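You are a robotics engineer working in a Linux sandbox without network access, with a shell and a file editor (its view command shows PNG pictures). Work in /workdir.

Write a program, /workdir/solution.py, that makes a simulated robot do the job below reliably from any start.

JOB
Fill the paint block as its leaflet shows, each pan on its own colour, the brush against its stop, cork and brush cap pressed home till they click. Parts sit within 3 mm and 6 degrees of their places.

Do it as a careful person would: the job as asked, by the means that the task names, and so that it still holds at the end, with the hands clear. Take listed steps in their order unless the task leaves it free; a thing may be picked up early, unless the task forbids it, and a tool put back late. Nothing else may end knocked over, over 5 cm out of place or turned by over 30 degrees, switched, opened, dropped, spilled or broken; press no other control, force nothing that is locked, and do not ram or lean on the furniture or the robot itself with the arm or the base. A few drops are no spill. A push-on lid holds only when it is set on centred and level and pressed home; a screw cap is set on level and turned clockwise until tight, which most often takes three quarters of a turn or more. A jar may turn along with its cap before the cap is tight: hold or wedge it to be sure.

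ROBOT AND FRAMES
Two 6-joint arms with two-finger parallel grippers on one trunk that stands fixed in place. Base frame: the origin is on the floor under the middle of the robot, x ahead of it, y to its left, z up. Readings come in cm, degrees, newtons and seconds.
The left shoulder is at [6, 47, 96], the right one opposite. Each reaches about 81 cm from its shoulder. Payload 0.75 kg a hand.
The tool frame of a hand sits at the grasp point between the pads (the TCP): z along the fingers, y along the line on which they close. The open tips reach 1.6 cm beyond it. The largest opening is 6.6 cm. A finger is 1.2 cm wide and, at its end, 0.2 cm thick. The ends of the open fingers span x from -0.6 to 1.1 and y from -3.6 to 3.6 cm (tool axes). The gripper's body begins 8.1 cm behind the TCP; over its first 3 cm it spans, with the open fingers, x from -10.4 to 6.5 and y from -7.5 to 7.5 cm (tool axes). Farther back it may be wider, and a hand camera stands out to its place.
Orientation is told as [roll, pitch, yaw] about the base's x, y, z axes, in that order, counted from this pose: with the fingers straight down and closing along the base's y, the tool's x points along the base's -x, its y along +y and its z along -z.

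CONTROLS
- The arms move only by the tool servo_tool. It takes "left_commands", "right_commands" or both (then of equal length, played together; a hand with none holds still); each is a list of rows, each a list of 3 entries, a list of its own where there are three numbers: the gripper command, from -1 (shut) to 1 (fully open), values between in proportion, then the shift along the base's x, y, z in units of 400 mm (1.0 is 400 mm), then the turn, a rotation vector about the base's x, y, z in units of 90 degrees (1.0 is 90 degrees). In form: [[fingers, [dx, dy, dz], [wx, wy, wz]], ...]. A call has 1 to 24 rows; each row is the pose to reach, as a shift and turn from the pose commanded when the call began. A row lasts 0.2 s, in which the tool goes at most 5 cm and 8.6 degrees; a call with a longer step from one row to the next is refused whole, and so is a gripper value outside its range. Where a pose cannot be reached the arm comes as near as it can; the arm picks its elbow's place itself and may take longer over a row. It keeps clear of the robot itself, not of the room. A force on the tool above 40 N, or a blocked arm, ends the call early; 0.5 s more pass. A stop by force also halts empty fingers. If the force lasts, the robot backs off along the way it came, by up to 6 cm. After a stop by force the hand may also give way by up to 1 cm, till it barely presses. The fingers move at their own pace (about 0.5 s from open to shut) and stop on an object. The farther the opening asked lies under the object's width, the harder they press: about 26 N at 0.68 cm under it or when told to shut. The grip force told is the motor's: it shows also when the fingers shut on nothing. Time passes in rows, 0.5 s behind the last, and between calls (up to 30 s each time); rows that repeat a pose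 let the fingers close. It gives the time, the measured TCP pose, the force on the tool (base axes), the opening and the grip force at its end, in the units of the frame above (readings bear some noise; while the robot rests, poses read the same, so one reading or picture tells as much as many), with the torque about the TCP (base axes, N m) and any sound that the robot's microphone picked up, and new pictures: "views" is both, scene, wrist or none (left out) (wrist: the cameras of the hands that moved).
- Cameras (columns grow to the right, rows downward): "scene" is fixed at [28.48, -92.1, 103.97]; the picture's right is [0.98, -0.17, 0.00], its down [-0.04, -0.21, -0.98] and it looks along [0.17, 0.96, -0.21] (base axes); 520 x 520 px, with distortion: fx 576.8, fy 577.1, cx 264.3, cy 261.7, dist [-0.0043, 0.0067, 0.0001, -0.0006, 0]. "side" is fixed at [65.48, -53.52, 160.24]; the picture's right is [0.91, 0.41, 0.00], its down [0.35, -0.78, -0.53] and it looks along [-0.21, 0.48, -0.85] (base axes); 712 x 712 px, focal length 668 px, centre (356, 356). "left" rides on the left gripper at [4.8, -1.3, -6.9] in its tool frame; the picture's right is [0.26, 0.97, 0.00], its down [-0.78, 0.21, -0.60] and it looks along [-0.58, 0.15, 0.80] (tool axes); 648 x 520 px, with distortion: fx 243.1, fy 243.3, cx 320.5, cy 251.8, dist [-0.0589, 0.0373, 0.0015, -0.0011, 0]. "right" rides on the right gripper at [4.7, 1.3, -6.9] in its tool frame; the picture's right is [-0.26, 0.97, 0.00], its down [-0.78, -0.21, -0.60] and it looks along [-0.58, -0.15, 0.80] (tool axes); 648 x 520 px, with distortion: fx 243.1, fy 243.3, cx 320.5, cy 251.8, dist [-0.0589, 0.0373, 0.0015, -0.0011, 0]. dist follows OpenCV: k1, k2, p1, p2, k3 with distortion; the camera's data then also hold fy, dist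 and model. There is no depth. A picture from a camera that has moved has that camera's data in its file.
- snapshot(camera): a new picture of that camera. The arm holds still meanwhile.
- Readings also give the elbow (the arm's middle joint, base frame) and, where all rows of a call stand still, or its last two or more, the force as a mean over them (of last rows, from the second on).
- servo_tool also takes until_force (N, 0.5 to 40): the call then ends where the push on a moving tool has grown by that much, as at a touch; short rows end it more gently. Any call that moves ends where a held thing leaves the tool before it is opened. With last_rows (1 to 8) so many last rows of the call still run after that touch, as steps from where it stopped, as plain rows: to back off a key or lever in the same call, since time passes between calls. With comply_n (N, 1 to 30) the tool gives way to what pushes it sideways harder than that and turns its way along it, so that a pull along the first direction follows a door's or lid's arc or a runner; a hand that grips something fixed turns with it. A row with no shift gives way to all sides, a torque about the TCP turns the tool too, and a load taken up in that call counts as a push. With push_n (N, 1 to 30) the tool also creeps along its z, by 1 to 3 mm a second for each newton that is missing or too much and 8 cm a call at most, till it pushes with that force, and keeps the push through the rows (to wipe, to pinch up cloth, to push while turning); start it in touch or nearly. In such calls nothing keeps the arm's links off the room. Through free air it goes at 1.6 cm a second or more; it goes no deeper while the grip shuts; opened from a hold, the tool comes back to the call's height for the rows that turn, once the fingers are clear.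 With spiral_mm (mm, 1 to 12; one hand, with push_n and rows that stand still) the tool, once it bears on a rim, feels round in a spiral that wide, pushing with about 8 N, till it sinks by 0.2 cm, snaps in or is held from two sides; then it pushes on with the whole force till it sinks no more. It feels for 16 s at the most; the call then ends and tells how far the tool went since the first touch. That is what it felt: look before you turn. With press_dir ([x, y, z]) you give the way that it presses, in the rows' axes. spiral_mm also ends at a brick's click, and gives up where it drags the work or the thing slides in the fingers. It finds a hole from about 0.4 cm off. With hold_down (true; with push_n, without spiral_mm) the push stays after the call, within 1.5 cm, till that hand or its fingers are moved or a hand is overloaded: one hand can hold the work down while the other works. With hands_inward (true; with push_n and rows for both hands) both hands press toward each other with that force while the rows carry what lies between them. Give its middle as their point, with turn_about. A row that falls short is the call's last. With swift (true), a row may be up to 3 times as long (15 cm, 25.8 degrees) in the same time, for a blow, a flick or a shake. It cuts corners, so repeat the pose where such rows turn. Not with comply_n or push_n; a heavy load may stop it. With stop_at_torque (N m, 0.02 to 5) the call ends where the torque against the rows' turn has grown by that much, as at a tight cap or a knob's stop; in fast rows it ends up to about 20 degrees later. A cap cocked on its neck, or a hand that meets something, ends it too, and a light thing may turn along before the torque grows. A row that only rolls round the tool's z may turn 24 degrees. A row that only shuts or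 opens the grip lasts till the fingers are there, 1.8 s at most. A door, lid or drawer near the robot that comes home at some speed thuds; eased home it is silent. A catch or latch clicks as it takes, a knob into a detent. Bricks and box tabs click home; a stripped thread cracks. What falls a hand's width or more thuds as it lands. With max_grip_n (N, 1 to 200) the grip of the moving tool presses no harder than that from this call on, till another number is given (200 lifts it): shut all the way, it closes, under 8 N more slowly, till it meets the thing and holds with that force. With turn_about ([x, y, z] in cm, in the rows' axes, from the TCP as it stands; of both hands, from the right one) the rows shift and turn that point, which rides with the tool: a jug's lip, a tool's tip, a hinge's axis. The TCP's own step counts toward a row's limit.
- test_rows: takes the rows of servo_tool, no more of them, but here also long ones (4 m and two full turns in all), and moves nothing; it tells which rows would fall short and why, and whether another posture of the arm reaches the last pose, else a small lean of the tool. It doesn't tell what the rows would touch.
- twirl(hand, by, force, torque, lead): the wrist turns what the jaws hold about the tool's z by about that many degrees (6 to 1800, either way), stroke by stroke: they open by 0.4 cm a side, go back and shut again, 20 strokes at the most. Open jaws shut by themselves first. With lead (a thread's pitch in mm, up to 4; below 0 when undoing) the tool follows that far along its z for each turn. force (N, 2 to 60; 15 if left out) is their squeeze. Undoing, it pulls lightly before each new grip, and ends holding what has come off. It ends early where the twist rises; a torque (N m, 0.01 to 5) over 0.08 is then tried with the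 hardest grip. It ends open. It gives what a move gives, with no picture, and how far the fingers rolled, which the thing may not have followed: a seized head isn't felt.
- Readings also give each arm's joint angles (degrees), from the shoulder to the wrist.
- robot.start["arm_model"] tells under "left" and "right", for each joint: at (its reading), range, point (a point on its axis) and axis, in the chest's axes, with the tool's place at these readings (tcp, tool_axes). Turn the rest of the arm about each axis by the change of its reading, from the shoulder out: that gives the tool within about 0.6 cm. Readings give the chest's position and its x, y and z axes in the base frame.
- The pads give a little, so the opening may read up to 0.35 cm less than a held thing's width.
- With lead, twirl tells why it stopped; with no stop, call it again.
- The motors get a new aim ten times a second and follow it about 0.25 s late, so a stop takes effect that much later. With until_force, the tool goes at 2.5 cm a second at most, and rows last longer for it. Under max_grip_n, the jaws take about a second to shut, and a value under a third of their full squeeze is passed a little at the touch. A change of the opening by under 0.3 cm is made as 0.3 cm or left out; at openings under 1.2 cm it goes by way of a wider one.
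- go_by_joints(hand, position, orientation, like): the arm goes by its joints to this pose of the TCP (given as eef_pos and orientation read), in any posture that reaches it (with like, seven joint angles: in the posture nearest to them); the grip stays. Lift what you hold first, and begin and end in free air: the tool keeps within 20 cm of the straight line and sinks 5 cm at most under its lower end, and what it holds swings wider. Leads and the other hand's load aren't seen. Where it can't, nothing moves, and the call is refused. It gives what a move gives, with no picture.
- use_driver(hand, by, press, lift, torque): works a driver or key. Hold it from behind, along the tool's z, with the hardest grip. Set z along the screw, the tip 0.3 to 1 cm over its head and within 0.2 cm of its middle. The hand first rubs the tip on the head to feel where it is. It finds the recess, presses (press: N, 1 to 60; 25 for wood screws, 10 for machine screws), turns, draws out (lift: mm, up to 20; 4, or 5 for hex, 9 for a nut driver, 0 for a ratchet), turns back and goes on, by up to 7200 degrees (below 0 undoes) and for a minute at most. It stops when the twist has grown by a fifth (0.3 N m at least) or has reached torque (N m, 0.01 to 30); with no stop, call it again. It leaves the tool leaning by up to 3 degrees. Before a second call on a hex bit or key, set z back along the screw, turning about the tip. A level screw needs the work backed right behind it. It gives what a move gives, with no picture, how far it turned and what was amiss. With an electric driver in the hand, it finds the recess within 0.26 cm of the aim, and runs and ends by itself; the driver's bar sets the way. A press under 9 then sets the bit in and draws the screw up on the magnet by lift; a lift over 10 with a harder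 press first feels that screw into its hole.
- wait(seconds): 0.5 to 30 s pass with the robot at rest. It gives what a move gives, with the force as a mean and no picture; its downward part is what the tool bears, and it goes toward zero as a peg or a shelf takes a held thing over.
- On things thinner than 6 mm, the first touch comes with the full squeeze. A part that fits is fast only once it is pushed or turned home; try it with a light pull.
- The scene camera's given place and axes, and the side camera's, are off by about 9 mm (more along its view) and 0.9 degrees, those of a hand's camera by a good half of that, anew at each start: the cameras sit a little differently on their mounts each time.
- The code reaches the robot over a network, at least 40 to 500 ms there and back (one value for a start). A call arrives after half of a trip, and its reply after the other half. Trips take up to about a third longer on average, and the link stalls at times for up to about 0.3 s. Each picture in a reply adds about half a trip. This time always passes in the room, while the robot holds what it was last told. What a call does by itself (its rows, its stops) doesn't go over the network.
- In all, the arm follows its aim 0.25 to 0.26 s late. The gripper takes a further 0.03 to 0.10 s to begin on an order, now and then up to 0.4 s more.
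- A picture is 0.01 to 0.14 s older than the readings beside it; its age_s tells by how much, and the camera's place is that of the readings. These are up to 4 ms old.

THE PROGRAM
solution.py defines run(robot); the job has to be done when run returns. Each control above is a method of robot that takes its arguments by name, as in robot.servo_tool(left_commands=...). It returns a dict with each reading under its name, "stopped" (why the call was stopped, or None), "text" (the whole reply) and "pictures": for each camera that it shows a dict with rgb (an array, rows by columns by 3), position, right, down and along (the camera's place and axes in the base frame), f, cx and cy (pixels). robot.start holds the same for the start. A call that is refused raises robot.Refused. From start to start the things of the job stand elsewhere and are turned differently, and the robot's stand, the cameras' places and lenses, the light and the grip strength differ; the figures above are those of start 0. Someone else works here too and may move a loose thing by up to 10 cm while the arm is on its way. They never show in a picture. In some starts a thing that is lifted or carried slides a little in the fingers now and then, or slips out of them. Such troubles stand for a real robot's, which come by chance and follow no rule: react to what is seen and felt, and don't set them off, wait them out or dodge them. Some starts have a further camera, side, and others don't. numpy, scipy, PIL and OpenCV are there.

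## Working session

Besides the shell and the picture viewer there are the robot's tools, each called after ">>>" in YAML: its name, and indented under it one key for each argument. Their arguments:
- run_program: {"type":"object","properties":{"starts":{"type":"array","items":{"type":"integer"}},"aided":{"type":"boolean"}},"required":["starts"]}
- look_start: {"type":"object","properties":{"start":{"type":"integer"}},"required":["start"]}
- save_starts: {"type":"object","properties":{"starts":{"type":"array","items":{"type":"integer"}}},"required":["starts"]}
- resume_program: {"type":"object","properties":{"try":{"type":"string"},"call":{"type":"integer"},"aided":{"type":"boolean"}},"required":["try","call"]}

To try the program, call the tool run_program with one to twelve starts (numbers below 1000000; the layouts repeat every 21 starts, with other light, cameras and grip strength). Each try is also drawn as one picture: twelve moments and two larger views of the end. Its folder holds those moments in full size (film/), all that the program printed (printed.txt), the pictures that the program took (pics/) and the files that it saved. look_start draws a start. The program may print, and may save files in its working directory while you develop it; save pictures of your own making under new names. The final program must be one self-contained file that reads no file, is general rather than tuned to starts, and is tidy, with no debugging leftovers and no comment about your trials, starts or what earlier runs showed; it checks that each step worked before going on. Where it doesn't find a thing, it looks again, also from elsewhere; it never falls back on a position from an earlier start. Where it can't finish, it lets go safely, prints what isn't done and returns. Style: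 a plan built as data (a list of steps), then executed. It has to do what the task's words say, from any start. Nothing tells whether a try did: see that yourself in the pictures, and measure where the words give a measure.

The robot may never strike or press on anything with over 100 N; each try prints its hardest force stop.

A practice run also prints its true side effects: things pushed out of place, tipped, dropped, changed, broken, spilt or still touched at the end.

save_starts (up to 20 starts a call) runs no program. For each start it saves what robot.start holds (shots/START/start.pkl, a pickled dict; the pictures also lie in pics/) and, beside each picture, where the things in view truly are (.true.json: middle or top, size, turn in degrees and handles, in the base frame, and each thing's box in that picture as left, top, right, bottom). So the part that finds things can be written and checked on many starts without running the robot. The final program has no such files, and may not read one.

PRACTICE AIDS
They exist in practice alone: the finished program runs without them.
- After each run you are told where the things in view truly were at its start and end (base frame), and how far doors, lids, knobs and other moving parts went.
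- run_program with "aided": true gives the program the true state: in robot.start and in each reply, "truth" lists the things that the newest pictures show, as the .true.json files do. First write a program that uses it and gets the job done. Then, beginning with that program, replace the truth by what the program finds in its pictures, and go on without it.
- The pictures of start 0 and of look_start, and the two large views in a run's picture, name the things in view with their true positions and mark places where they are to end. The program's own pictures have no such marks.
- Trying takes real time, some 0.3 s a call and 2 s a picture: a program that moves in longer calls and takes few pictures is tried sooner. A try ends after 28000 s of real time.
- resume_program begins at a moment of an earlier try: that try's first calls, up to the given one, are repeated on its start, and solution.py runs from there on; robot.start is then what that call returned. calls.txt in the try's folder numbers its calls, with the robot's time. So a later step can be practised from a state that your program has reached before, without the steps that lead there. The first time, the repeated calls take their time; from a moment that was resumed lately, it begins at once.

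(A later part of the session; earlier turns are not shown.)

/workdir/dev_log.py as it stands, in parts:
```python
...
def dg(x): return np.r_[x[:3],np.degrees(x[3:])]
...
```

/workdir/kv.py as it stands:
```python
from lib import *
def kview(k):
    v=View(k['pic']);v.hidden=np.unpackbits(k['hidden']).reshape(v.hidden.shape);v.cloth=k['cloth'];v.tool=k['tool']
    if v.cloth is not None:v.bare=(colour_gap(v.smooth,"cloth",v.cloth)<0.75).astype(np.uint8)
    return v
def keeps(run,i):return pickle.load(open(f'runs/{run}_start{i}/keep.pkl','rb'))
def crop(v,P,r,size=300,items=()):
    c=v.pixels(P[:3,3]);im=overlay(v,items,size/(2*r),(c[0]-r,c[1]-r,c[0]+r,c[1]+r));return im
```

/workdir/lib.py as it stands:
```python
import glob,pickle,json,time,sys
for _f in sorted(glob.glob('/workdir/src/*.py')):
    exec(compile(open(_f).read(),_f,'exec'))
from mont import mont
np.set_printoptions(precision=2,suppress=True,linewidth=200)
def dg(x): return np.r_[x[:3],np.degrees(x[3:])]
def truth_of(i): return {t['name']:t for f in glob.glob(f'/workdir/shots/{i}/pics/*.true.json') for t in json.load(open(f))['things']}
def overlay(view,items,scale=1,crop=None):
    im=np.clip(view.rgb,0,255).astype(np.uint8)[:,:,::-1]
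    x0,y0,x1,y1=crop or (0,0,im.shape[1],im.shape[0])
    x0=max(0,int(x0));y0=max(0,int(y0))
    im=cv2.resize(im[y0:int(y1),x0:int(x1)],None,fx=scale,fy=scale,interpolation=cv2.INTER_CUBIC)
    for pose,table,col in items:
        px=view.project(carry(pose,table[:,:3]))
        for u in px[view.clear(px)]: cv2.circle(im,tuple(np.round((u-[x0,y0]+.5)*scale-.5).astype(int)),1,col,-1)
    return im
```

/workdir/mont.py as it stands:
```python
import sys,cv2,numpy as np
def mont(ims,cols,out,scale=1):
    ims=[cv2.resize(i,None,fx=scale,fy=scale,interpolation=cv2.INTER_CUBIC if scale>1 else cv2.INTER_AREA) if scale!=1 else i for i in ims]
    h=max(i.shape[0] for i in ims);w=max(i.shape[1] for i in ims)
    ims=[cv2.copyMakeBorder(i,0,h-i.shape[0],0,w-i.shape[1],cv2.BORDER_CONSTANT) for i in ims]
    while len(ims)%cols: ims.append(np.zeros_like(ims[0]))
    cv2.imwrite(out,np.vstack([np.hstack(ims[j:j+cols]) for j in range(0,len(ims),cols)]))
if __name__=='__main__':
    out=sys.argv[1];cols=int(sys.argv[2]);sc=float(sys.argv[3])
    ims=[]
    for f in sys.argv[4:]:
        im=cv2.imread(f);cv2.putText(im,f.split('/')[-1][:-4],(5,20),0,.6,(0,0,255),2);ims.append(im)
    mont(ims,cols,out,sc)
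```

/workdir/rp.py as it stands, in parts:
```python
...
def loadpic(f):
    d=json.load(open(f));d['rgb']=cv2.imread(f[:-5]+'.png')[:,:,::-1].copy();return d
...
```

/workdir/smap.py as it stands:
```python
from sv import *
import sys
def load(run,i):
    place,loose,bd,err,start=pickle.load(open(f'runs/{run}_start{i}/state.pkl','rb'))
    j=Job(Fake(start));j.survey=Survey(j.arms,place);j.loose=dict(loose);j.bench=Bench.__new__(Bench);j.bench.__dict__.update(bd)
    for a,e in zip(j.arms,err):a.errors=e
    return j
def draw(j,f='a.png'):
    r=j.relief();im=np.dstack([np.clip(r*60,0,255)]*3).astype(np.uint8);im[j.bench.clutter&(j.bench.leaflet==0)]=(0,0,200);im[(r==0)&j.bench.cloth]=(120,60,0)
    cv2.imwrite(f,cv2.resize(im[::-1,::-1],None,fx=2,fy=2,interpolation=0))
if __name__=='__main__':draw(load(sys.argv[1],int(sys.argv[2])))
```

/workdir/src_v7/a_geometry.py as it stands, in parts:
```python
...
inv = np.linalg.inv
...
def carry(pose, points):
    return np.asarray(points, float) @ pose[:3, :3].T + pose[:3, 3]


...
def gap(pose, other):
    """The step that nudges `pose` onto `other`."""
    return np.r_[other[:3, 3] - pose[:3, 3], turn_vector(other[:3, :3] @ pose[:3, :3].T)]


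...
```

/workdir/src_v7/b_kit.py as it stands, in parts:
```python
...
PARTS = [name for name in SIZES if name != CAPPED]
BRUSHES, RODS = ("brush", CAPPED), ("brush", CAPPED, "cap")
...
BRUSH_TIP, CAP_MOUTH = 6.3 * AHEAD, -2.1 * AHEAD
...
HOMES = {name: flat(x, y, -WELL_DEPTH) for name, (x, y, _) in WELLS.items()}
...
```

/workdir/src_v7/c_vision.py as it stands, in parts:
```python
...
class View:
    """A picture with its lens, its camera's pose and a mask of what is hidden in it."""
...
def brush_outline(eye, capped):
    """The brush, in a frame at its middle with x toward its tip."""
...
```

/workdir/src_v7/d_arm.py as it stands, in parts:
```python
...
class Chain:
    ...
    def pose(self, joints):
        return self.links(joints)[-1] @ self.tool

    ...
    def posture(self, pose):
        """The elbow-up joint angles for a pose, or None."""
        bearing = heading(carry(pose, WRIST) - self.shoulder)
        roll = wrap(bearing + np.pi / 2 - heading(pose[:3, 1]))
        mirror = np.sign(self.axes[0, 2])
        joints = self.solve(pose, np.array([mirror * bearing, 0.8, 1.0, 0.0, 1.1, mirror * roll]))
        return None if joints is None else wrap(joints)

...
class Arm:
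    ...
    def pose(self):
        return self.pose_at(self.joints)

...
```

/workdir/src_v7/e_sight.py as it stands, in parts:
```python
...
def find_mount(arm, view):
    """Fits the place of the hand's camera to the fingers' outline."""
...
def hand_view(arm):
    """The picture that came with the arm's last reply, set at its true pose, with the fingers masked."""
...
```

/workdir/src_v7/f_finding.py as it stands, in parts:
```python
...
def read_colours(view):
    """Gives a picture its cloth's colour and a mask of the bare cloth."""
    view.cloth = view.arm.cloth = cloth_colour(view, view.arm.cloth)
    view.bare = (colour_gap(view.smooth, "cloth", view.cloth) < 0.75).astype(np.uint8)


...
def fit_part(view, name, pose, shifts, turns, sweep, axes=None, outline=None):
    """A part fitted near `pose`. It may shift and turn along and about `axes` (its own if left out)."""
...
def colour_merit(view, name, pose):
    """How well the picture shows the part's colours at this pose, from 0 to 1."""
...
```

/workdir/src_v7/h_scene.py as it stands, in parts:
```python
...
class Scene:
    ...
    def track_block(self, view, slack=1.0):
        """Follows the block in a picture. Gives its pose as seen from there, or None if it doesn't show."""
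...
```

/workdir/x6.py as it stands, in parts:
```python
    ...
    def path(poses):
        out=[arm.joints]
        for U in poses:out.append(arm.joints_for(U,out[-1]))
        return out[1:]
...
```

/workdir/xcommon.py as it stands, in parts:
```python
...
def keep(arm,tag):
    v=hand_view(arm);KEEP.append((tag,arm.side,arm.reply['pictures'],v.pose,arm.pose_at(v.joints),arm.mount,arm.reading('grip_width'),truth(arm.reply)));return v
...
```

View /workdir/my/m.png

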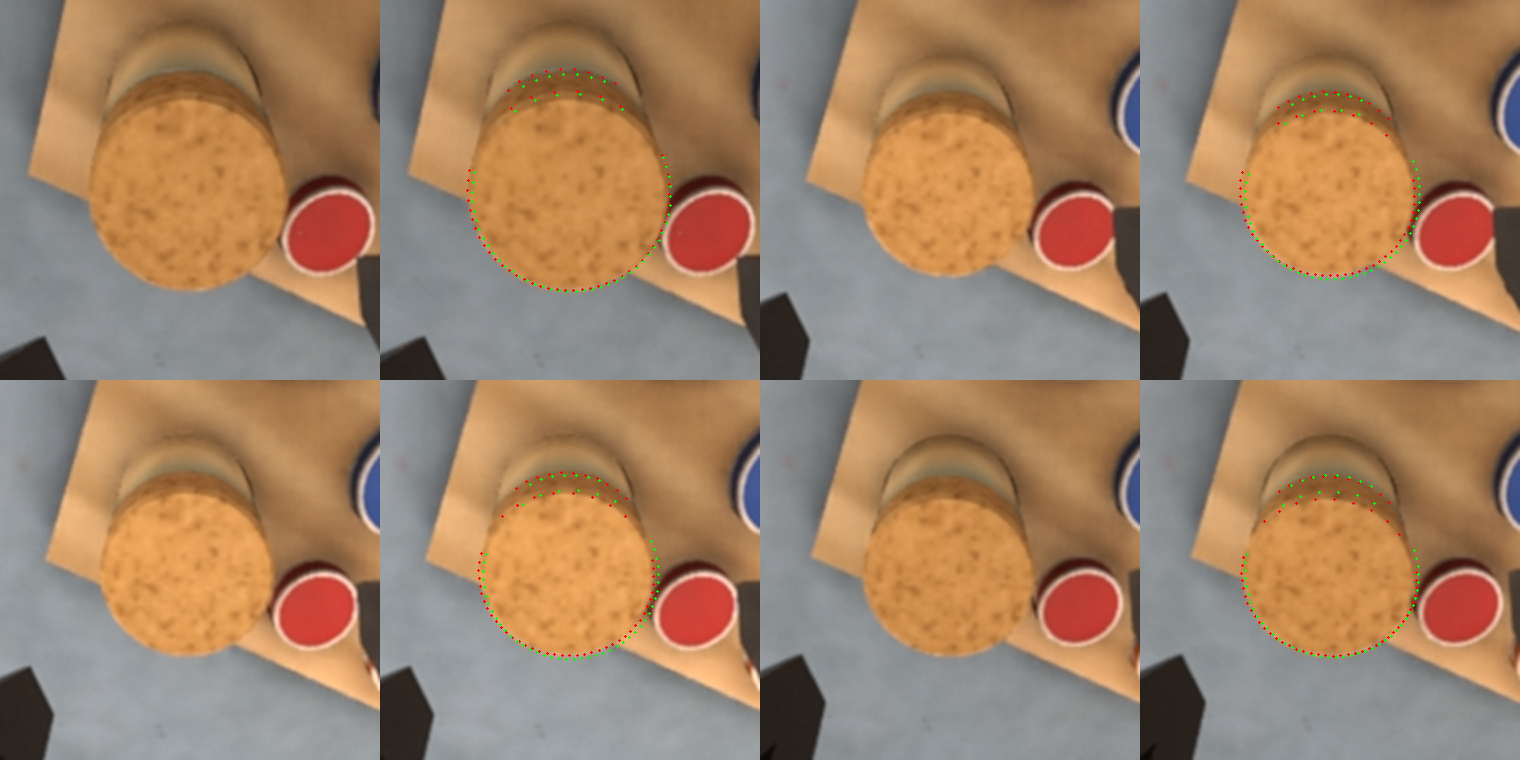

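```bash
cd /workdir && python - <<'E'
import glob,json,os
import numpy as np
for f in sorted(glob.glob('runs/039_start157/pics/*_right.json')):
    n=int(os.path.basename(f)[:3])
    if n>195:
        d=json.load(open(f));print(n,np.round(d['position'],1),np.round(d['along'],2))
E
```

```text
197 [ 46.3 -12.6  85.9] [ 0.62  0.31 -0.72]
198 [ 48.5 -41.3  86. ] [ 0.69 -0.05 -0.72]
202 [ 49.9 -27.5  86.3] [ 0.33  0.49 -0.81]
208 [ 49.6 -28.5  86.3] [ 0.37  0.55 -0.75]
209 [ 47.2 -34.8  88.4] [ 0.7   0.06 -0.72]
213 [ 54.6 -24.6  87.3] [ 0.61  0.1  -0.79]
219 [ 53.6 -25.1  88.7] [ 0.68  0.13 -0.72]
220 [ 57.  -32.1  86.8] [ 0.7   0.03 -0.72]
224 [ 54.3 -24.5  89.8] [ 0.62  0.1  -0.78]
230 [ 53.7 -25.   90.3] [ 0.69  0.13 -0.71]
238 [ 53.4 -25.2  91.5] [ 0.69  0.15 -0.71]
239 [ 43.1 -31.7  85.3] [-0.15  0.73 -0.67]
244 [ 46.7 -23.2  84.7] [ 0.1   0.73 -0.67]
251 [ 47.  -22.7  86.6] [ 0.11  0.73 -0.67]
253 [ 44.6 -22.   96.4] [ 0.76  0.32 -0.57]
254 [ 46.9 -22.6  86.5] [ 0.11  0.73 -0.67]
259 [ 47.  -22.7  84.8] [ 0.11  0.74 -0.67]
266 [ 47.  -22.4  86.7] [ 0.13  0.73 -0.68]
268 [ 44.7 -21.9  96.4] [ 0.75  0.32 -0.57]
269 [ 47.  -22.4  86.5] [ 0.12  0.73 -0.67]
273 [ 46.9 -22.6  84.7] [ 0.11  0.73 -0.67]
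281 [ 47.1 -22.4  86.6] [ 0.12  0.72 -0.68]
283 [ 44.7 -21.8  96.4] [ 0.76  0.32 -0.57]
291 [ 32.7 -35.7  96. ] [ 0.71 -0.13 -0.69]
292 [ 41.5 -35.3  93.5] [ 0.91 -0.12 -0.41]
293 [40.5 -9.4 93.5] [ 0.92 -0.12 -0.38]
294 [32.7 -9.5 96.1] [ 0.73 -0.14 -0.67]
295 [ 47.1 -21.8  87.1] [ 0.13  0.67 -0.73]
299 [ 47.  -21.9  85.4] [ 0.13  0.67 -0.73]
307 [ 47.1 -21.1  87.5] [ 0.14  0.66 -0.74]
308 [ 42.9 -46.9  84. ] [ 0.76 -0.44 -0.48]
310 [ 54.6 -53.7  86.1] [-0.54  0.26 -0.8 ]
316 [ 50.  -17.6  86.8] [-0.13 -0.63 -0.77]
317 [ 48.6 -21.8  85.3] [-0.1  -0.63 -0.77]
319 [ 48.7 -21.9  84.1] [-0.11 -0.63 -0.77]
326 [ 49.  -17.8  86.6] [-0.12 -0.63 -0.76]
346 [ 47.  -22.   87.9] [ 0.13  0.73 -0.67]
347 [ 47.3 -20.   92.6] [ 0.71  0.29 -0.64]
348 [ 54.1 -16.8  87.7] [ 0.72  0.27 -0.64]
349 [ 55.8 -23.6  88. ] [ 0.5   0.56 -0.66]
```

```bash
cd /workdir && p=runs/039_start157/pics; python mont.py my/m.png 3 .8 $p/244_right.png $p/251_right.png $p/253_right.png $p/266_right.png $p/281_right.png $p/307_right.png
```

```text
(no output)
```

View /workdir/my/m.png

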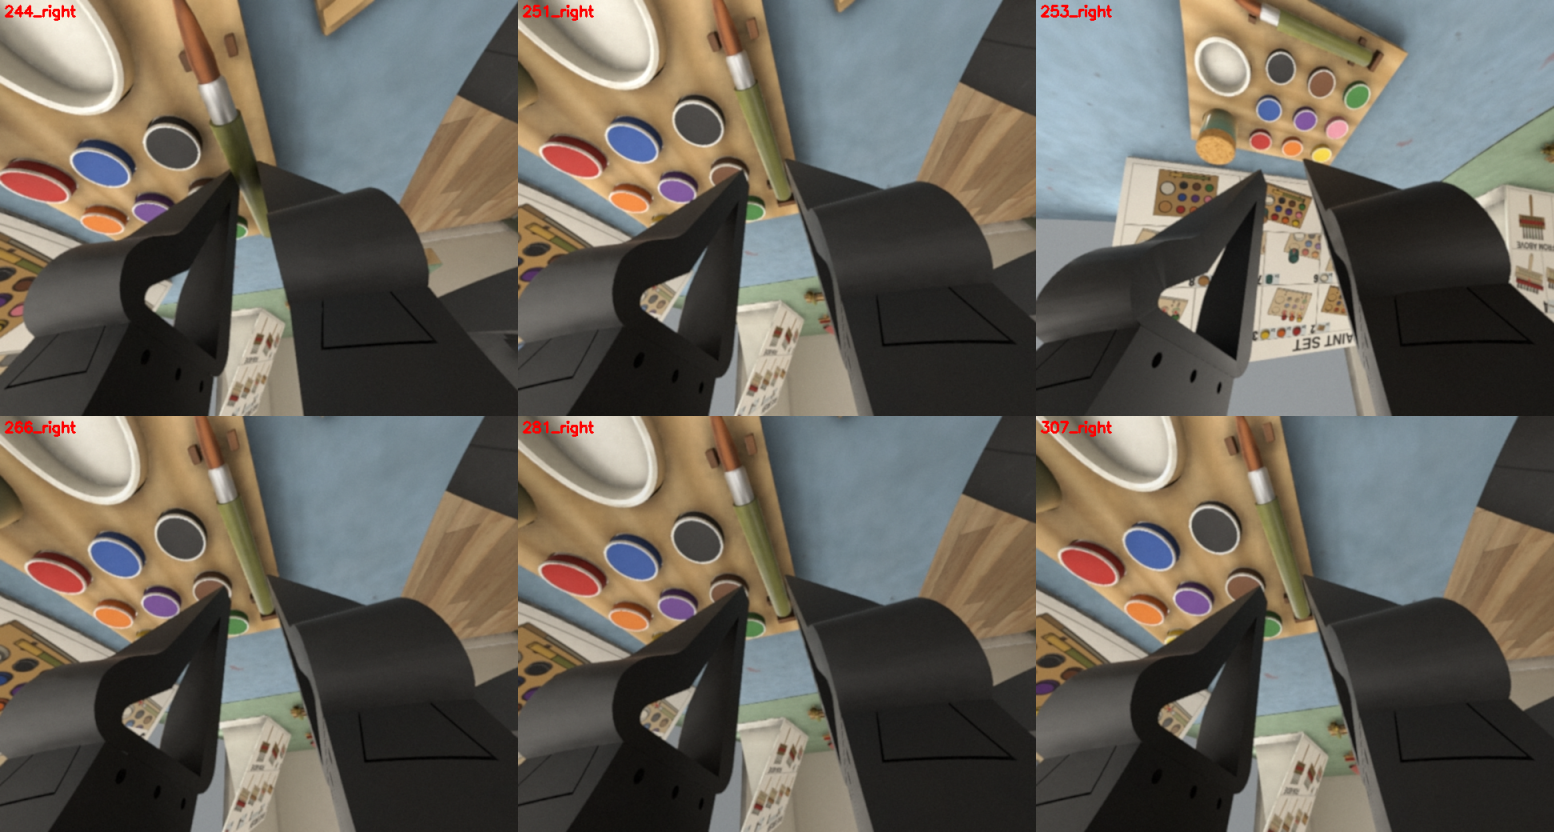

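```bash
cd /workdir && cat > t67.py <<'E'
from kv import *
import re
def variant(view,name,pose,zs,ps):
    fits=[fit_part(view,name,pose,[0.6,0.4,zs],[0.01,ps,4],[1.2*k,0.8*k,0]) for k in(0.25,1)]
    return max(fits,key=lambda f:f.share)
def crit(m):
    ends=carry(m,[BRUSH_TIP,-BRUSH_TIP])-[BRUSH_TIP,-BRUSH_TIP]
    return [m[0,3],m[1,3],abs(ends[:,1]).max(),ends[:,2].max()]
R={}
for d in sorted(glob.glob('runs/0*_start*')):
    if d[5:8] not in('026','029','037','040'):continue
    for k in pickle.load(open(d+'/keep.pkl','rb')):
        if k['tag']=='seated' and k['name'] in BRUSHES:
            v=kview(k);row=[]
            for zs,ps in((.3,3),(.03,.3)):
                f=variant(v,k['name'],k['pose'],zs,ps);row+=crit(inv(k['pose'])@f.world)+[f.share,f.share*colour_merit(v,k['name'],f.world)]
            R.setdefault(k['name'],[]).append(row)
for n,r in R.items():
    print(n,len(r));print(np.percentile(r,[0,10,50,90,100],axis=0))
E
python t67.py; grep -n "inspect brush\|inspect capped" runs/040_start157/dev.txt
```

```text
brush 39
[[-0.19 -0.2   0.02  0.    0.67  0.53 -0.19 -0.17  0.01 -0.    0.66  0.51]
 [-0.17 -0.06  0.05  0.03  0.72  0.65 -0.17 -0.05  0.05  0.01  0.7   0.65]
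 [-0.06  0.05  0.09  0.16  0.79  0.75 -0.09  0.06  0.1   0.02  0.81  0.77]
 [ 0.02  0.1   0.18  0.29  0.94  0.9  -0.03  0.11  0.18  0.05  0.93  0.88]
 [ 0.08  0.17  0.3   0.33  1.    0.95  0.04  0.17  0.33  0.07  1.    0.95]]
capped brush 37
[[-0.19 -0.08  0.01 -0.06  0.72  0.64 -0.09 -0.08  0.01 -0.02  0.69  0.61]
 [-0.12 -0.07  0.04  0.04  0.74  0.69 -0.05 -0.07  0.04 -0.01  0.72  0.65]
 [-0.01 -0.03  0.07  0.16  0.87  0.81  0.04 -0.03  0.08  0.    0.85  0.78]
 [ 0.09  0.05  0.12  0.25  0.96  0.91  0.11  0.05  0.1   0.01  0.93  0.9 ]
 [ 0.16  0.07  0.15  0.32  0.98  0.96  0.14  0.06  0.16  0.03  0.96  0.92]]
323:[255]    inspect brush [ 0.02  0.03  0.28 -0.   -0.37 -0.29]
356:[291]    inspect capped brush [ 0.11 -0.04  0.24 -0.    0.67 -0.34]
```

```bash
cd /workdir && cat > t68.py <<'E'
from smap import *
from rp import loadpic
j=load('040',157);arm=j.right
P='runs/039_start157/pics/'
def view(n,w):
    d=loadpic(P+f'{n:03d}_right.json');arm.reply=dict(arm.reply,pictures={'right':d},right_grip_width=w)
    arm.joints=arm.chain.posture(View(d).pose@inv(arm.drawn_mount));return d
view(291,6.61);m,s=find_mount(arm,View(arm.reply['pictures']['right']));print(s,dg(gap(arm.drawn_mount,m)));arm.mount=m
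def variant(view,name,pose,zs,ps):
    fits=[fit_part(view,name,pose,[0.6,0.4,zs],[0.01,ps,4],[1.2*k,0.8*k,0]) for k in(0.25,1)]
    return max(fits,key=lambda f:f.share)
def crit(m):
    ends=carry(m,[BRUSH_TIP,-BRUSH_TIP])-[BRUSH_TIP,-BRUSH_TIP]
    return np.array([m[0,3],m[1,3],abs(ends[:,1]).max(),ends[:,2].max()])
j.survey.place=np.array([54.6,-16.7,np.radians(-93)]);j.seated=set(PARTS)-{'brush','cap'};j.loose={'brush':j.home('brush')}
for n in (251,254,266,269,281,295,307):
    view(n,2.2);v=hand_view(arm);b=j.track_block(v);read_colours(v)
    home=b@HOMES['brush']
    print(n,[(crit(inv(home)@f.world),round(f.share,2)) for f in (variant(v,'brush',home,.3,3),variant(v,'brush',home,.03,.3))])
E
python t68.py
```

```text
0.98 [-0.    0.42 -0.53  0.02  0.    0.03]
251 [(array([0.42, 0.13, 0.14, 0.39]), np.float64(0.76)), (array([0.32, 0.17, 0.2 , 0.01]), np.float64(0.65))]
254 [(array([0.41, 0.13, 0.16, 0.35]), np.float64(0.75)), (array([0.33, 0.16, 0.18, 0.02]), np.float64(0.65))]
266 [(array([0.38, 0.12, 0.12, 0.33]), np.float64(0.75)), (array([0.29, 0.14, 0.15, 0.01]), np.float64(0.59))]
269 [(array([0.37, 0.11, 0.11, 0.32]), np.float64(0.75)), (array([0.29, 0.14, 0.15, 0.01]), np.float64(0.68))]
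281 [(array([0.41, 0.14, 0.17, 0.35]), np.float64(0.74)), (array([0.4 , 0.16, 0.18, 0.01]), np.float64(0.65))]
295 [(array([0.39, 0.13, 0.16, 0.38]), np.float64(0.74)), (array([0.34, 0.16, 0.18, 0.01]), np.float64(0.7))]
307 [(array([-0.06,  0.06,  0.08,  0.5 ]), np.float64(0.73)), (array([-0.12,  0.09,  0.16,  0.03]), np.float64(0.68))]
```

```bash
cd /workdir && cat >> t68.py <<'E'
ims=[]
for n in (251,281,307):
    view(n,2.2);v=hand_view(arm);b=j.track_block(v);read_colours(v);home=b@HOMES['brush']
    X=inv(v.pose)@home
    ims.append(overlay(v,[(X,brush_outline(inv(X)[:3,3],False),(0,0,255))],3,(210,0,380,290)))
mont(ims,3,'my/m.png')
E
python t68.py >/dev/null
```

```text
(no output)
```

View /workdir/my/m.png

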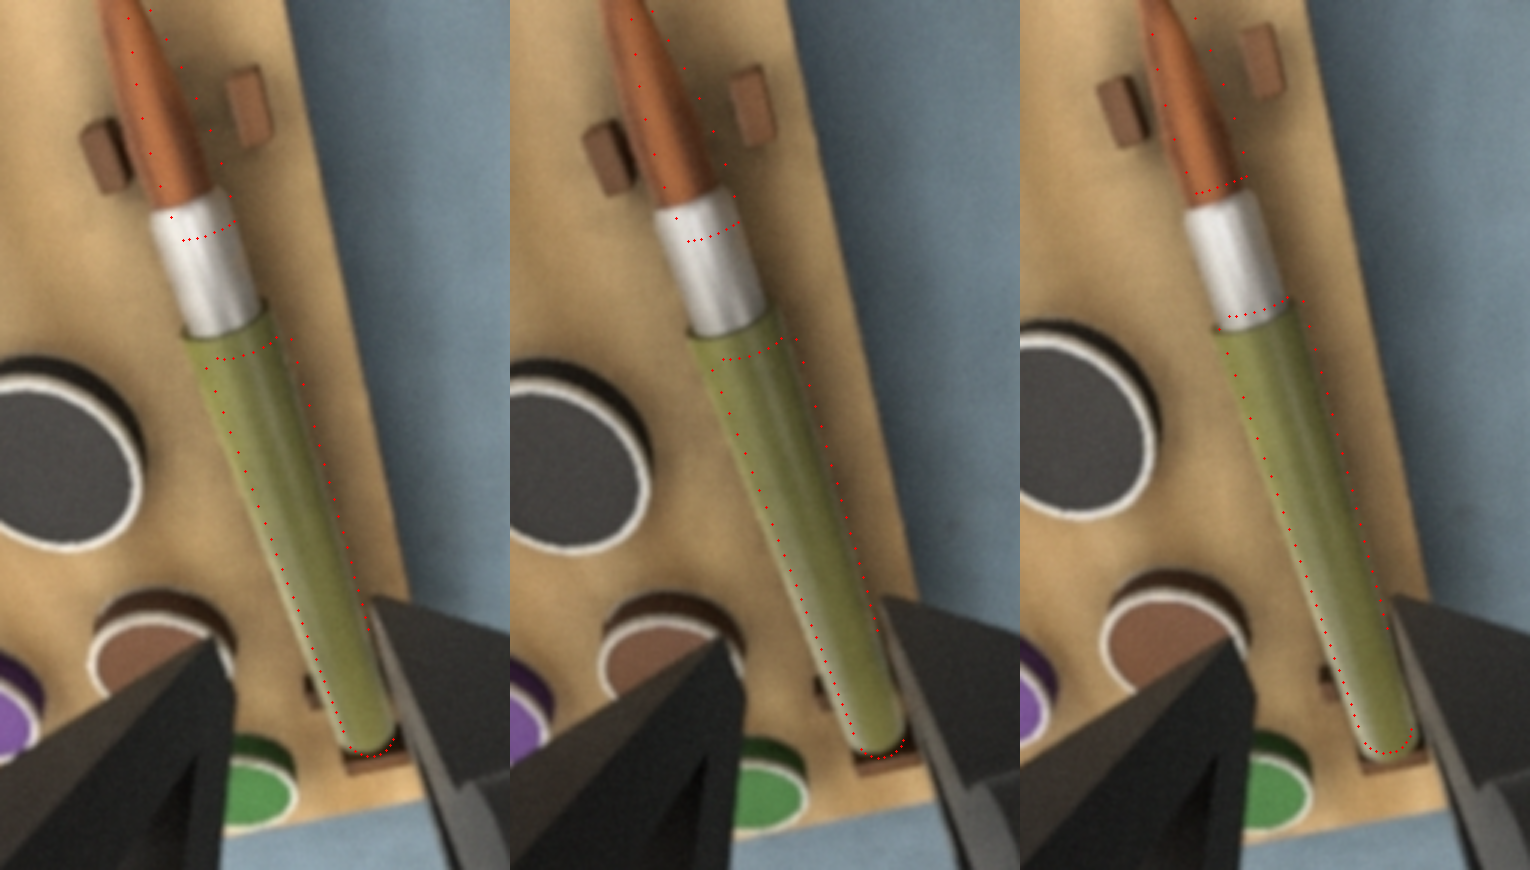

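```bash
cd /workdir && for f in runs/0{26,29,37,40}_start*/dev.txt; do grep -A1 "feel brush" $f | grep guide | cut -d']' -f2- | cut -c10-140; done; cat src/d_arm.py
```

```text
 swerve -144 [ 0.62 -0.1   0.21] F[0 1 2] | [-0.16  0.09  0.16] F[-4 -4  0] | [-0.19  0.13  0.14] F[-3 -4  3]
 swerve -143 [ 0.59 -0.07  0.1 ] F[0 1 1] | [-0.2  -0.02 -0.01] F[-4 -7  2] | [-0.2  -0.01 -0.02] F[-5 -8  6]
 swerve -158 [0.64 0.06 0.03] F[ 0 -1  3] | [-0.12  0.19  0.03] F[-6 -9  1] | [-0.18  0.22  0.01] F[ 0 -2  4]
 swerve -156 [0.45 0.15 0.37] F[-4 -5  2] | [-0.14  0.06  0.15] F[-5 -8  2] | [-0.13  0.06 -0.03] F[ -6 -10   5]
 swerve -145 [0.67 0.05 0.25] F[-5 -5  3] | [-0.11  0.02  0.12] F[-5 -8  2] | [-0.17  0.08 -0.03] F[-6 -8  4]
 swerve -154 [ 0.71 -0.02  0.07] F[-1 -1  3] | [-0.15  0.03  0.07] F[-5 -8  3] | [-0.24  0.05  0.01] F[-2 -3  9]
 swerve -145 [ 0.74 -0.03  0.06] F[-3 -4  1] | [-0.02  0.07  0.02] F[-5 -7  3] | [-0.06  0.1   0.01] F[-5 -7  6]
 swerve -133 [ 0.69 -0.06  0.07] F[-1 -1  1] | [-0.15 -0.05  0.23] F[-4 -6  1] | [-0.13  0.05  0.08] F[-5 -6  3]
 swerve -146 [0.35 0.09 0.27] F[1 3 3] | [-0.31 -0.01  0.13] F[-4 -6  1] | [-0.29 -0.02 -0.  ] F[1 2 4]
 swerve -138 [0.74 0.04 0.24] F[-1 -1  3] | [-0.2   0.02  0.17] F[-4 -6  1] | [-0.25  0.05  0.07] F[-2 -4  8]
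 swerve -160 [ 0.71 -0.    0.11] F[ 0 -2  2] | [-0.15  0.12  0.09] F[-5 -8  2] | [-0.15  0.14  0.02] F[ 0 -2  6]
 swerve -153 [ 0.66 -0.01  0.11] F[-2 -4  2] | [-0.11  0.07  0.12] F[-6 -9  4] | [-0.12  0.07  0.11] F[ -7 -11   6]
 swerve -147 [0.66 0.05 0.22] F[1 0 2] | [-0.14  0.12  0.11] F[-5 -8  2] | [-0.14  0.12  0.03] F[-5 -8  3]
 swerve -153 [0.56 0.06 0.35] F[0 1 3] | [-0.09 -0.03  0.07] F[-6 -8  3] | [-0.1  -0.03  0.06] F[-5 -7  5]
 swerve -147 [0.63 0.   0.1 ] F[ 1 -1  5] | [-0.13  0.1   0.09] F[ -5 -10   3] | [-0.21  0.1   0.1 ] F[3 4 1]
 swerve -142 [0.57 0.11 0.28] F[-2 -4  1] | [-0.29  0.03  0.14] F[-4 -6  1] | [-0.34  0.1   0.09] F[-1 -2  2]
 swerve -143 [0.6  0.06 0.07] F[-4 -4  2] | [0.01 0.12 0.08] F[-5 -7  3] | [-0.09  0.15  0.07] F[-3 -8  6]
 swerve -150 [ 0.69  0.04 -0.04] F[-2 -3  2] | [-0.13  0.07  0.05] F[-5 -8  1] | [-0.11  0.08 -0.04] F[-5 -8  3]
 swerve -146 [0.59 0.04 0.16] F[2 0 1] | [-0.07  0.08  0.06] F[-6 -8  4] | [-0.29  0.16  0.06] F[ -7 -10   6]
 swerve -141 [0.56 0.08 0.31] F[-4 -5  0] | [-0.16 -0.02  0.09] F[-4 -5  1] | [-0.17  0.02 -0.01] F[-5 -8  4]
 swerve -137 [ 0.57 -0.03  0.17] F[-2 -3  2] | [-0.21 -0.01 -0.  ] F[-4 -6  2] | [-0.21  0.   -0.01] F[-1 -5  5]
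 swerve -145 [0.49 0.04 0.3 ] F[-3 -3  2] | [-0.19 -0.05  0.05] F[-5 -7  3] | [-0.21 -0.03 -0.14] F[-6 -9  3]
 swerve -133 [ 0.68 -0.02  0.08] F[-1 -1  2] | [-0.16  0.06  0.1 ] F[-4 -4  1] | [-0.17  0.06  0.02] F[-4 -5  4]
 swerve -146 [ 0.65 -0.1   0.13] F[0 0 2] | [-0.15  0.08  0.13] F[-4 -6  2] | [-0.16  0.11  0.08] F[-1 -3  6]
 swerve -143 [ 0.62 -0.    0.22] F[-3 -4  2] | [-0.05  0.01  0.15] F[ -6 -10   4] | [-0.31  0.18  0.11] F[ -8 -12   6]
 swerve -143 [ 0.56 -0.03  0.27] F[-4 -4  1] | [-0.19  0.08  0.24] F[-4 -4  1] | [-0.25  0.08  0.22] F[-3 -6  3]
 swerve -149 [ 0.46 -0.04  0.29] F[-2 -3  1] | [-0.19  0.07  0.06] F[-4 -5  1] | [-0.22  0.07  0.06] F[-3 -6  3]
 swerve -145 [0.62 0.02 0.21] F[2 1 0] | [-0.15 -0.02  0.02] F[-2 -3  1] | [-0.17  0.01  0.  ] F[-5 -8  4]
 swerve -141 [0.62 0.05 0.13] F[-1  0  2] | [0.05 0.12 0.13] F[ -7 -10   3] | [-0.07  0.14  0.11] F[-2 -4  8]
 swerve -136 [0.6  0.01 0.14] F[0 1 2] | [-0.26 -0.   -0.01] F[-4 -4  1] | [-0.3   0.06 -0.  ] F[-2 -2  2]
 swerve -143 [ 0.54 -0.    0.22] F[-2 -2  1] | [-0.1   0.    0.07] F[-4 -4  1] | [-0.11  0.02  0.04] F[-4 -8  4]
 swerve -131 [ 0.68 -0.12  0.07] F[ 0 -1  2] | [-0.21  0.1   0.07] F[ 0 -2  2] | [-0.21  0.12 -0.01] F[0 0 2]
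 swerve -146 [0.78 0.05 0.16] F[ 0 -1  3] | [-0.15  0.14  0.12] F[ -6 -10   2] | [-0.15  0.16  0.1 ] F[ 0 -3 11]
 swerve -138 [0.65 0.05 0.17] F[-3 -3  1] | [-0.25 -0.02  0.08] F[-2 -2  1] | [-0.29 -0.02 -0.09] F[1 0 1]
 swerve -160 [0.5  0.09 0.19] F[1 0 1] | [-0.09  0.1   0.15] F[-5 -7  2] | [-0.27  0.19  0.17] F[-1 -1  2]
 swerve -153 [0.55 0.08 0.33] F[-4 -5  3] | [-0.09  0.02  0.06] F[-6 -9  3] | [-0.14  0.04  0.05] F[ -7 -11   5]
 swerve -145 [ 0.54 -0.02  0.12] F[-3 -5  3] | [-0.05  0.1   0.07] F[-5 -7  2] | [-0.07  0.12  0.07] F[-6 -8  5]
 swerve -143 [ 0.73 -0.05  0.12] F[-2 -3  2] | [-0.09  0.02  0.07] F[-4 -7  2] | [-0.17  0.05  0.02] F[-3 -6  4]
# ---------------------------------------------------------------- the arms

JOINTS = [0, 1, 3, 4, 5, 6]
FINGERS_DOWN = np.diag([-1.0, 1.0, -1.0])

# How far each joint sags for each cm that the upper arm, the forearm and the hand stand out.
SAG = np.radians([[0, 0, 0], [0.88, 0.63, 0.16], [0, 0.43, 0.22], [0, 0, 0], [0, 0, 0.27], [0, 0, 0]]) / 30
PLAY = np.radians([0.1, 0.17, 0.35, 0.14, 0.17, 0.14])  # half of each joint's friction band, with no load
PLAY_PER_SAG = np.array([0, 0.54, 0, 0, 0, 0])
STIFFNESS = 100 * np.array([43, 265, 227, 10.4, 37.1, 10.4])    # of each joint, N cm per radian
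SPAN = 60.6                                             # from the shoulder to the wrist, stretched out
WRIST, TIP = np.array([0.0, 0.0, -20.0]), np.array([0.25, 0.0, 1.6])    # in the tool's frame
OPEN = 6.6


class Trouble(Exception):
    """A step did not come out as meant."""


def tool_at(tip, bearing, pitch):
    """The tool with its fingertips at a point, leaning by `pitch` so that they point along `bearing`."""
    rotation = turn(UP * bearing) @ turn(-LEFT * pitch) @ FINGERS_DOWN
    return frame(rotation, tip - rotation @ TIP)


class Chain:
    """An arm's kinematics as its motors read them."""

    def __init__(self, start, side):
        model = start["arm_model"][side]
        chest = frame(np.array(start["chest axes"]).T, start["chest position"])
        self.home = np.radians(model["at"])[JOINTS]
        self.range = np.radians(model["range"])[JOINTS]
        self.points = carry(chest, model["point"])[JOINTS]
        self.axes = unit(np.array(model["axis"])[JOINTS] @ chest[:3, :3].T)
        self.tool = chest @ frame(upright(np.array(model["tool_axes"]).T), model["tcp"])
        self.shoulder = self.points[1]

    def links(self, joints):
        links = [np.eye(4)]
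        for axis, point, angle in zip(self.axes, self.points, joints - self.home):
            rotation = turn(axis * angle)
            links.append(links[-1] @ frame(rotation, point - rotation @ point))
        return np.array(links)

    def pose(self, joints):
        return self.links(joints)[-1] @ self.tool

    def motion(self, joints):
        """The tool's pose, and the step that it makes for each joint's turn."""
        links = self.links(joints)
        tool = links[-1] @ self.tool
        axes = np.einsum("nij,nj->ni", links[:-1, :3, :3], self.axes)
        points = np.einsum("nij,nj->ni", links[:-1, :3, :3], self.points) + links[:-1, :3, 3]
        return tool, np.hstack([np.cross(axes, tool[:3, 3] - points), axes]).T

    def lead(self, joints, ways=0):
        """How far the aim lies from the joints when they have come to rest from turning these ways (1, -1 or 0)."""
        links = self.links(joints)
        bends = [carry(links[k], self.points[k]) for k in (1, 2, 4)] + [carry(links[-1], self.tool[:3, 3])]
        sag = SAG @ np.diff(bends, axis=0) @ np.cross(links[1][:3, :3] @ self.axes[1], UP)
        return ways * (PLAY + PLAY_PER_SAG * abs(sag)) - sag

    def solve(self, pose, joints):
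        """The joint angles near `joints` that give this pose, or None."""
        for _ in range(40):
            tool, jacobian = self.motion(joints)
            step = np.linalg.lstsq(jacobian, gap(tool, pose), rcond=None)[0]
            joints = joints + step * min(1.0, 0.3 / max(abs(step).max(), 1e-9))
            if abs(step).max() < 1e-4:
                return joints
        return None

    def posture(self, pose):
        """The elbow-up joint angles for a pose, or None."""
        bearing = heading(carry(pose, WRIST) - self.shoulder)
        roll = wrap(bearing + np.pi / 2 - heading(pose[:3, 1]))
        mirror = np.sign(self.axes[0, 2])
        joints = self.solve(pose, np.array([mirror * bearing, 0.8, 1.0, 0.0, 1.1, mirror * roll]))
        return None if joints is None else wrap(joints)

    def allows(self, joints, with_room):
        """Whether the joints are within their ranges and the wrist is bent, with room to move on if asked for."""
        margin = np.radians([5, 0.5, 5, 8, 5, 8] if with_room else [2, 0.5, 2, 2, 2, 2])
        return (joints is not None and joints[4] > (0.25 if with_room else 0.12)
                and ((self.range[:, 0] + margin < joints) & (joints < self.range[:, 1] - margin)).all())


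class Arm:
    """One arm. Its poses are true ones: readings corrected by what its camera has shown."""

    def __init__(self, robot, side):
        self.robot, self.side = robot, side
        self.chain = Chain(robot.start, side)
        self.errors = np.zeros(18)                      # of the joints, at the tool, at the shoulder
        self.joints = self.chain.home
        self.aim = self.joints + 0.75 * self.chain.lead(self.joints)
        self.drift = np.zeros(6)                        # of the aim, beyond what weight and friction explain
        self.width = OPEN
        self.reply = robot.start
        self.mount = self.drawn_mount = inv(self.chain.tool) @ View(robot.start["pictures"][side]).pose
        self.cloth = CLOTH                              # as its camera last showed it
        self.part, self.held = None, None               # what it holds, and that part's pose in the tool's frame
        self.hold = None                                # the tool's pose in that part's frame when it was taken
        self.parked = self.clicked = False

    def reading(self, name):
        return self.reply[f"{self.side}_{name}"]

    def footing(self, errors):
        shoulder = frame(origin=self.chain.shoulder)
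        return nudged(shoulder, errors[12:]) @ inv(shoulder)

    def pose_at(self, joints, errors=None):
        errors = self.errors if errors is None else errors
        return self.footing(errors) @ self.chain.pose(joints + errors[:6]) @ nudged(np.eye(4), errors[6:12])

    @property
    def pose(self):
        return self.pose_at(self.joints)

    def bearing(self, point):
        return heading(point - self.chain.shoulder)

    def spare(self, poses):
        """How much farther the wrist could go with ease; under the shoulder's height, its joint ends sooner."""
        wrist = inv(nudged(np.eye(4), self.errors[6:12])) @ np.r_[WRIST, 1]
        line = (poses @ wrist)[..., :3] - self.chain.shoulder - self.errors[12:15]
        return SPAN * np.cos(np.maximum(0.23, 0.2 - np.arcsin(unit(line)[..., 2]))) - norm(line, axis=-1)

    def lean_for(self, points):
        """About how many degrees the tool has to lean outward to reach the table at these points."""
        leans, shoulder = np.arange(0, 61, 5), self.chain.shoulder
        tools = np.array([tool_at((shoulder[0] + 66, shoulder[1], TABLE + 1.5), 0, lean) for lean in np.radians(leans)])
        return np.interp(norm(points[..., :2] - shoulder[:2], axis=-1), 66 + self.spare(tools), leans, right=90)

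    def within_reach(self, pose):
        """The pose, drawn toward the shoulder as far as need be."""
        return shifted(pose, along(self.bearing(carry(pose, WRIST))) * min(0.0, self.spare(pose) + 0.5))

    def joints_for(self, pose, near=None):
        """Readings at which the tool truly has this pose, or None."""
        if self.spare(pose) < -1.3:
            return None
        bare = inv(self.footing(self.errors)) @ pose @ inv(nudged(np.eye(4), self.errors[6:12]))
        joints = self.chain.posture(bare) if near is None else self.chain.solve(bare, near + self.errors[:6])
        return joints - self.errors[:6] if self.chain.allows(joints, near is None) else None

    def through(self, poses, joints=None):
        """Joint angles that lead through the poses, one after the other."""
        path = [self.joints if joints is None else joints]
        for pose in poses:
            path.append(self.joints_for(pose, path[-1]))
            if path[-1] is None:
                raise Trouble(f"the {self.side} arm can't reach there")
        return path[1:]

    def line(self, goal, step, joints=None):
        """Joint angles along a straight line to the goal."""
        start = self.pose if joints is None else self.pose_at(joints)
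        whole = gap(start, goal)
        count = int(np.ceil(max(norm(whole[:3]) / step, norm(whole[3:]) / (0.04 * step), 1)))
        return self.through([nudged(start, whole * k / count) for k in range(1, count + 1)], joints)

    def aims_for(self, path):
        """Aims that lead each joint by its friction, so that the arm itself keeps to the path."""
        aims, joints, lead = [self.aim], self.joints, self.aim - self.joints
        for goal in path:
            moves = abs(goal - joints) > np.radians(0.05)
            lead = np.where(moves, self.chain.lead(goal, np.sign(goal - joints)) + self.drift, lead)
            joints = np.where(moves, goal, joints)
            last, step = aims[-1], joints + lead - aims[-1]
            way = gap(self.chain.pose(last), self.chain.pose(last + step))
            count = int(np.ceil(max(norm(way[:3]) / 4.6, norm(way[3:]) / 0.135, 1e-3)))
            aims += [last + step * k / count for k in range(1, count + 1)]
        return aims[1:]

    def commands(self, aims):
        origin = self.chain.pose(self.aim)
        steps = [gap(origin, self.chain.pose(aim)) for aim in aims]
        return {f"{self.side}_commands": [[float(self.width / OPEN * 2 - 1), (step[:3] / 40).tolist(),
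                                           (step[3:] / (np.pi / 2)).tolist()] for step in steps]}

    def follow(self, path, rest=1, look=False, free=True):
        """Runs along joint angles, through `free` air or not, and takes a picture at the end if asked to."""
        before, aims = ([self.joints] + path)[max(len(path) - 3, 0)], self.aims_for(path)
        aims += aims[-1:] * rest
        self.parked = False
        while aims:
            batch, aims = aims[:24], aims[24:]
            reply = self.robot.servo_tool(**self.commands(batch), views="wrist" if look and not aims else "none")
            self.note(reply, batch[-1])
            if reply["stopped"]:
                raise Trouble(f"the {self.side} arm stopped: {reply['stopped']}")
        if free:
            meant = path[-1] - before
            surplus = self.aim - self.joints - self.chain.lead(self.joints, np.sign(meant))
            self.drift += np.clip(abs(meant) / np.radians(4), 0.0, 0.12) * (surplus - self.drift)

    def note(self, reply, aim):
        self.reply = reply
        self.clicked |= any(sound in reply["text"] for sound in ("snap", "click"))
        rotation = Rotation.from_euler("xyz", self.reading("orientation"), degrees=True).as_matrix()
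        rough = np.radians(self.reading("joint angles"))[JOINTS]
        fine = self.chain.solve(frame(rotation @ FINGERS_DOWN, self.reading("eef_pos")), rough)
        self.joints = rough if fine is None else fine
        if reply["stopped"] or "out of reach" in reply["text"]:
            force = np.array(self.reading("contact_force")) * (not reply["stopped"])
            aim = self.aim_to_press(-force, self.joints) - 0.25 * self.chain.lead(self.joints)
        self.aim = aim

    def move(self, goal, step, **options):
        self.follow(self.line(goal, step), **options)

    def reach(self, goal, step, tolerance, tries):
        """Moves to a pose, and tries again while the fingertips end too far off."""
        for _ in range(tries):
            self.move(goal, step)
            if norm(carry(self.pose, TIP) - carry(goal, TIP)) < tolerance:
                return

    def descend(self, goal, pause):
        """Comes down on a pose, with a pause at a height over it to set the aim right."""
        self.reach(shifted(goal, UP * pause), 0.6, 0.4, 2)
        self.reach(goal, 0.35, 0.35, 2)

    def lift(self, height, **options):
        pose = self.pose
        first = self.line(self.within_reach(shifted(pose, UP * min(height, 1.0))), 0.5)
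        self.follow(first + self.line(self.within_reach(shifted(pose, UP * height)), 1.5, first[-1]), **options)

    def grip(self, width, **options):
        """Sets the fingers and tells the opening that they come to."""
        self.width = min(width, OPEN)
        self.follow([self.joints], rest=3, free=False, **options)
        return self.reading("grip_width")

    def aim_to_press(self, force, joints):
        """The aim that lies past these joint angles by as much as a force at the fingertips bends the arm."""
        tool, jacobian = self.chain.motion(joints)
        bend = np.r_[force, np.cross(tool[:3, :3] @ TIP, force)] @ jacobian / STIFFNESS
        return joints + self.chain.lead(joints) + self.drift + bend


def press(forces, anchors=()):
    """Lets each arm press with about its force (N, base axes), from its anchor (joint angles) or from where it is."""
    goals = {arm: arm.aim_to_press(force, dict(anchors).get(arm, arm.joints)) for arm, force in forces.items()}
    commands = {}
    for arm, goal in goals.items():
        commands.update(arm.commands([arm.aim + (goal - arm.aim) * min(1, k / 6) for k in range(1, 9)]))
    reply = next(iter(forces)).robot.servo_tool(**commands, views="none")
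    for arm, goal in goals.items():
        arm.note(reply, goal)
```

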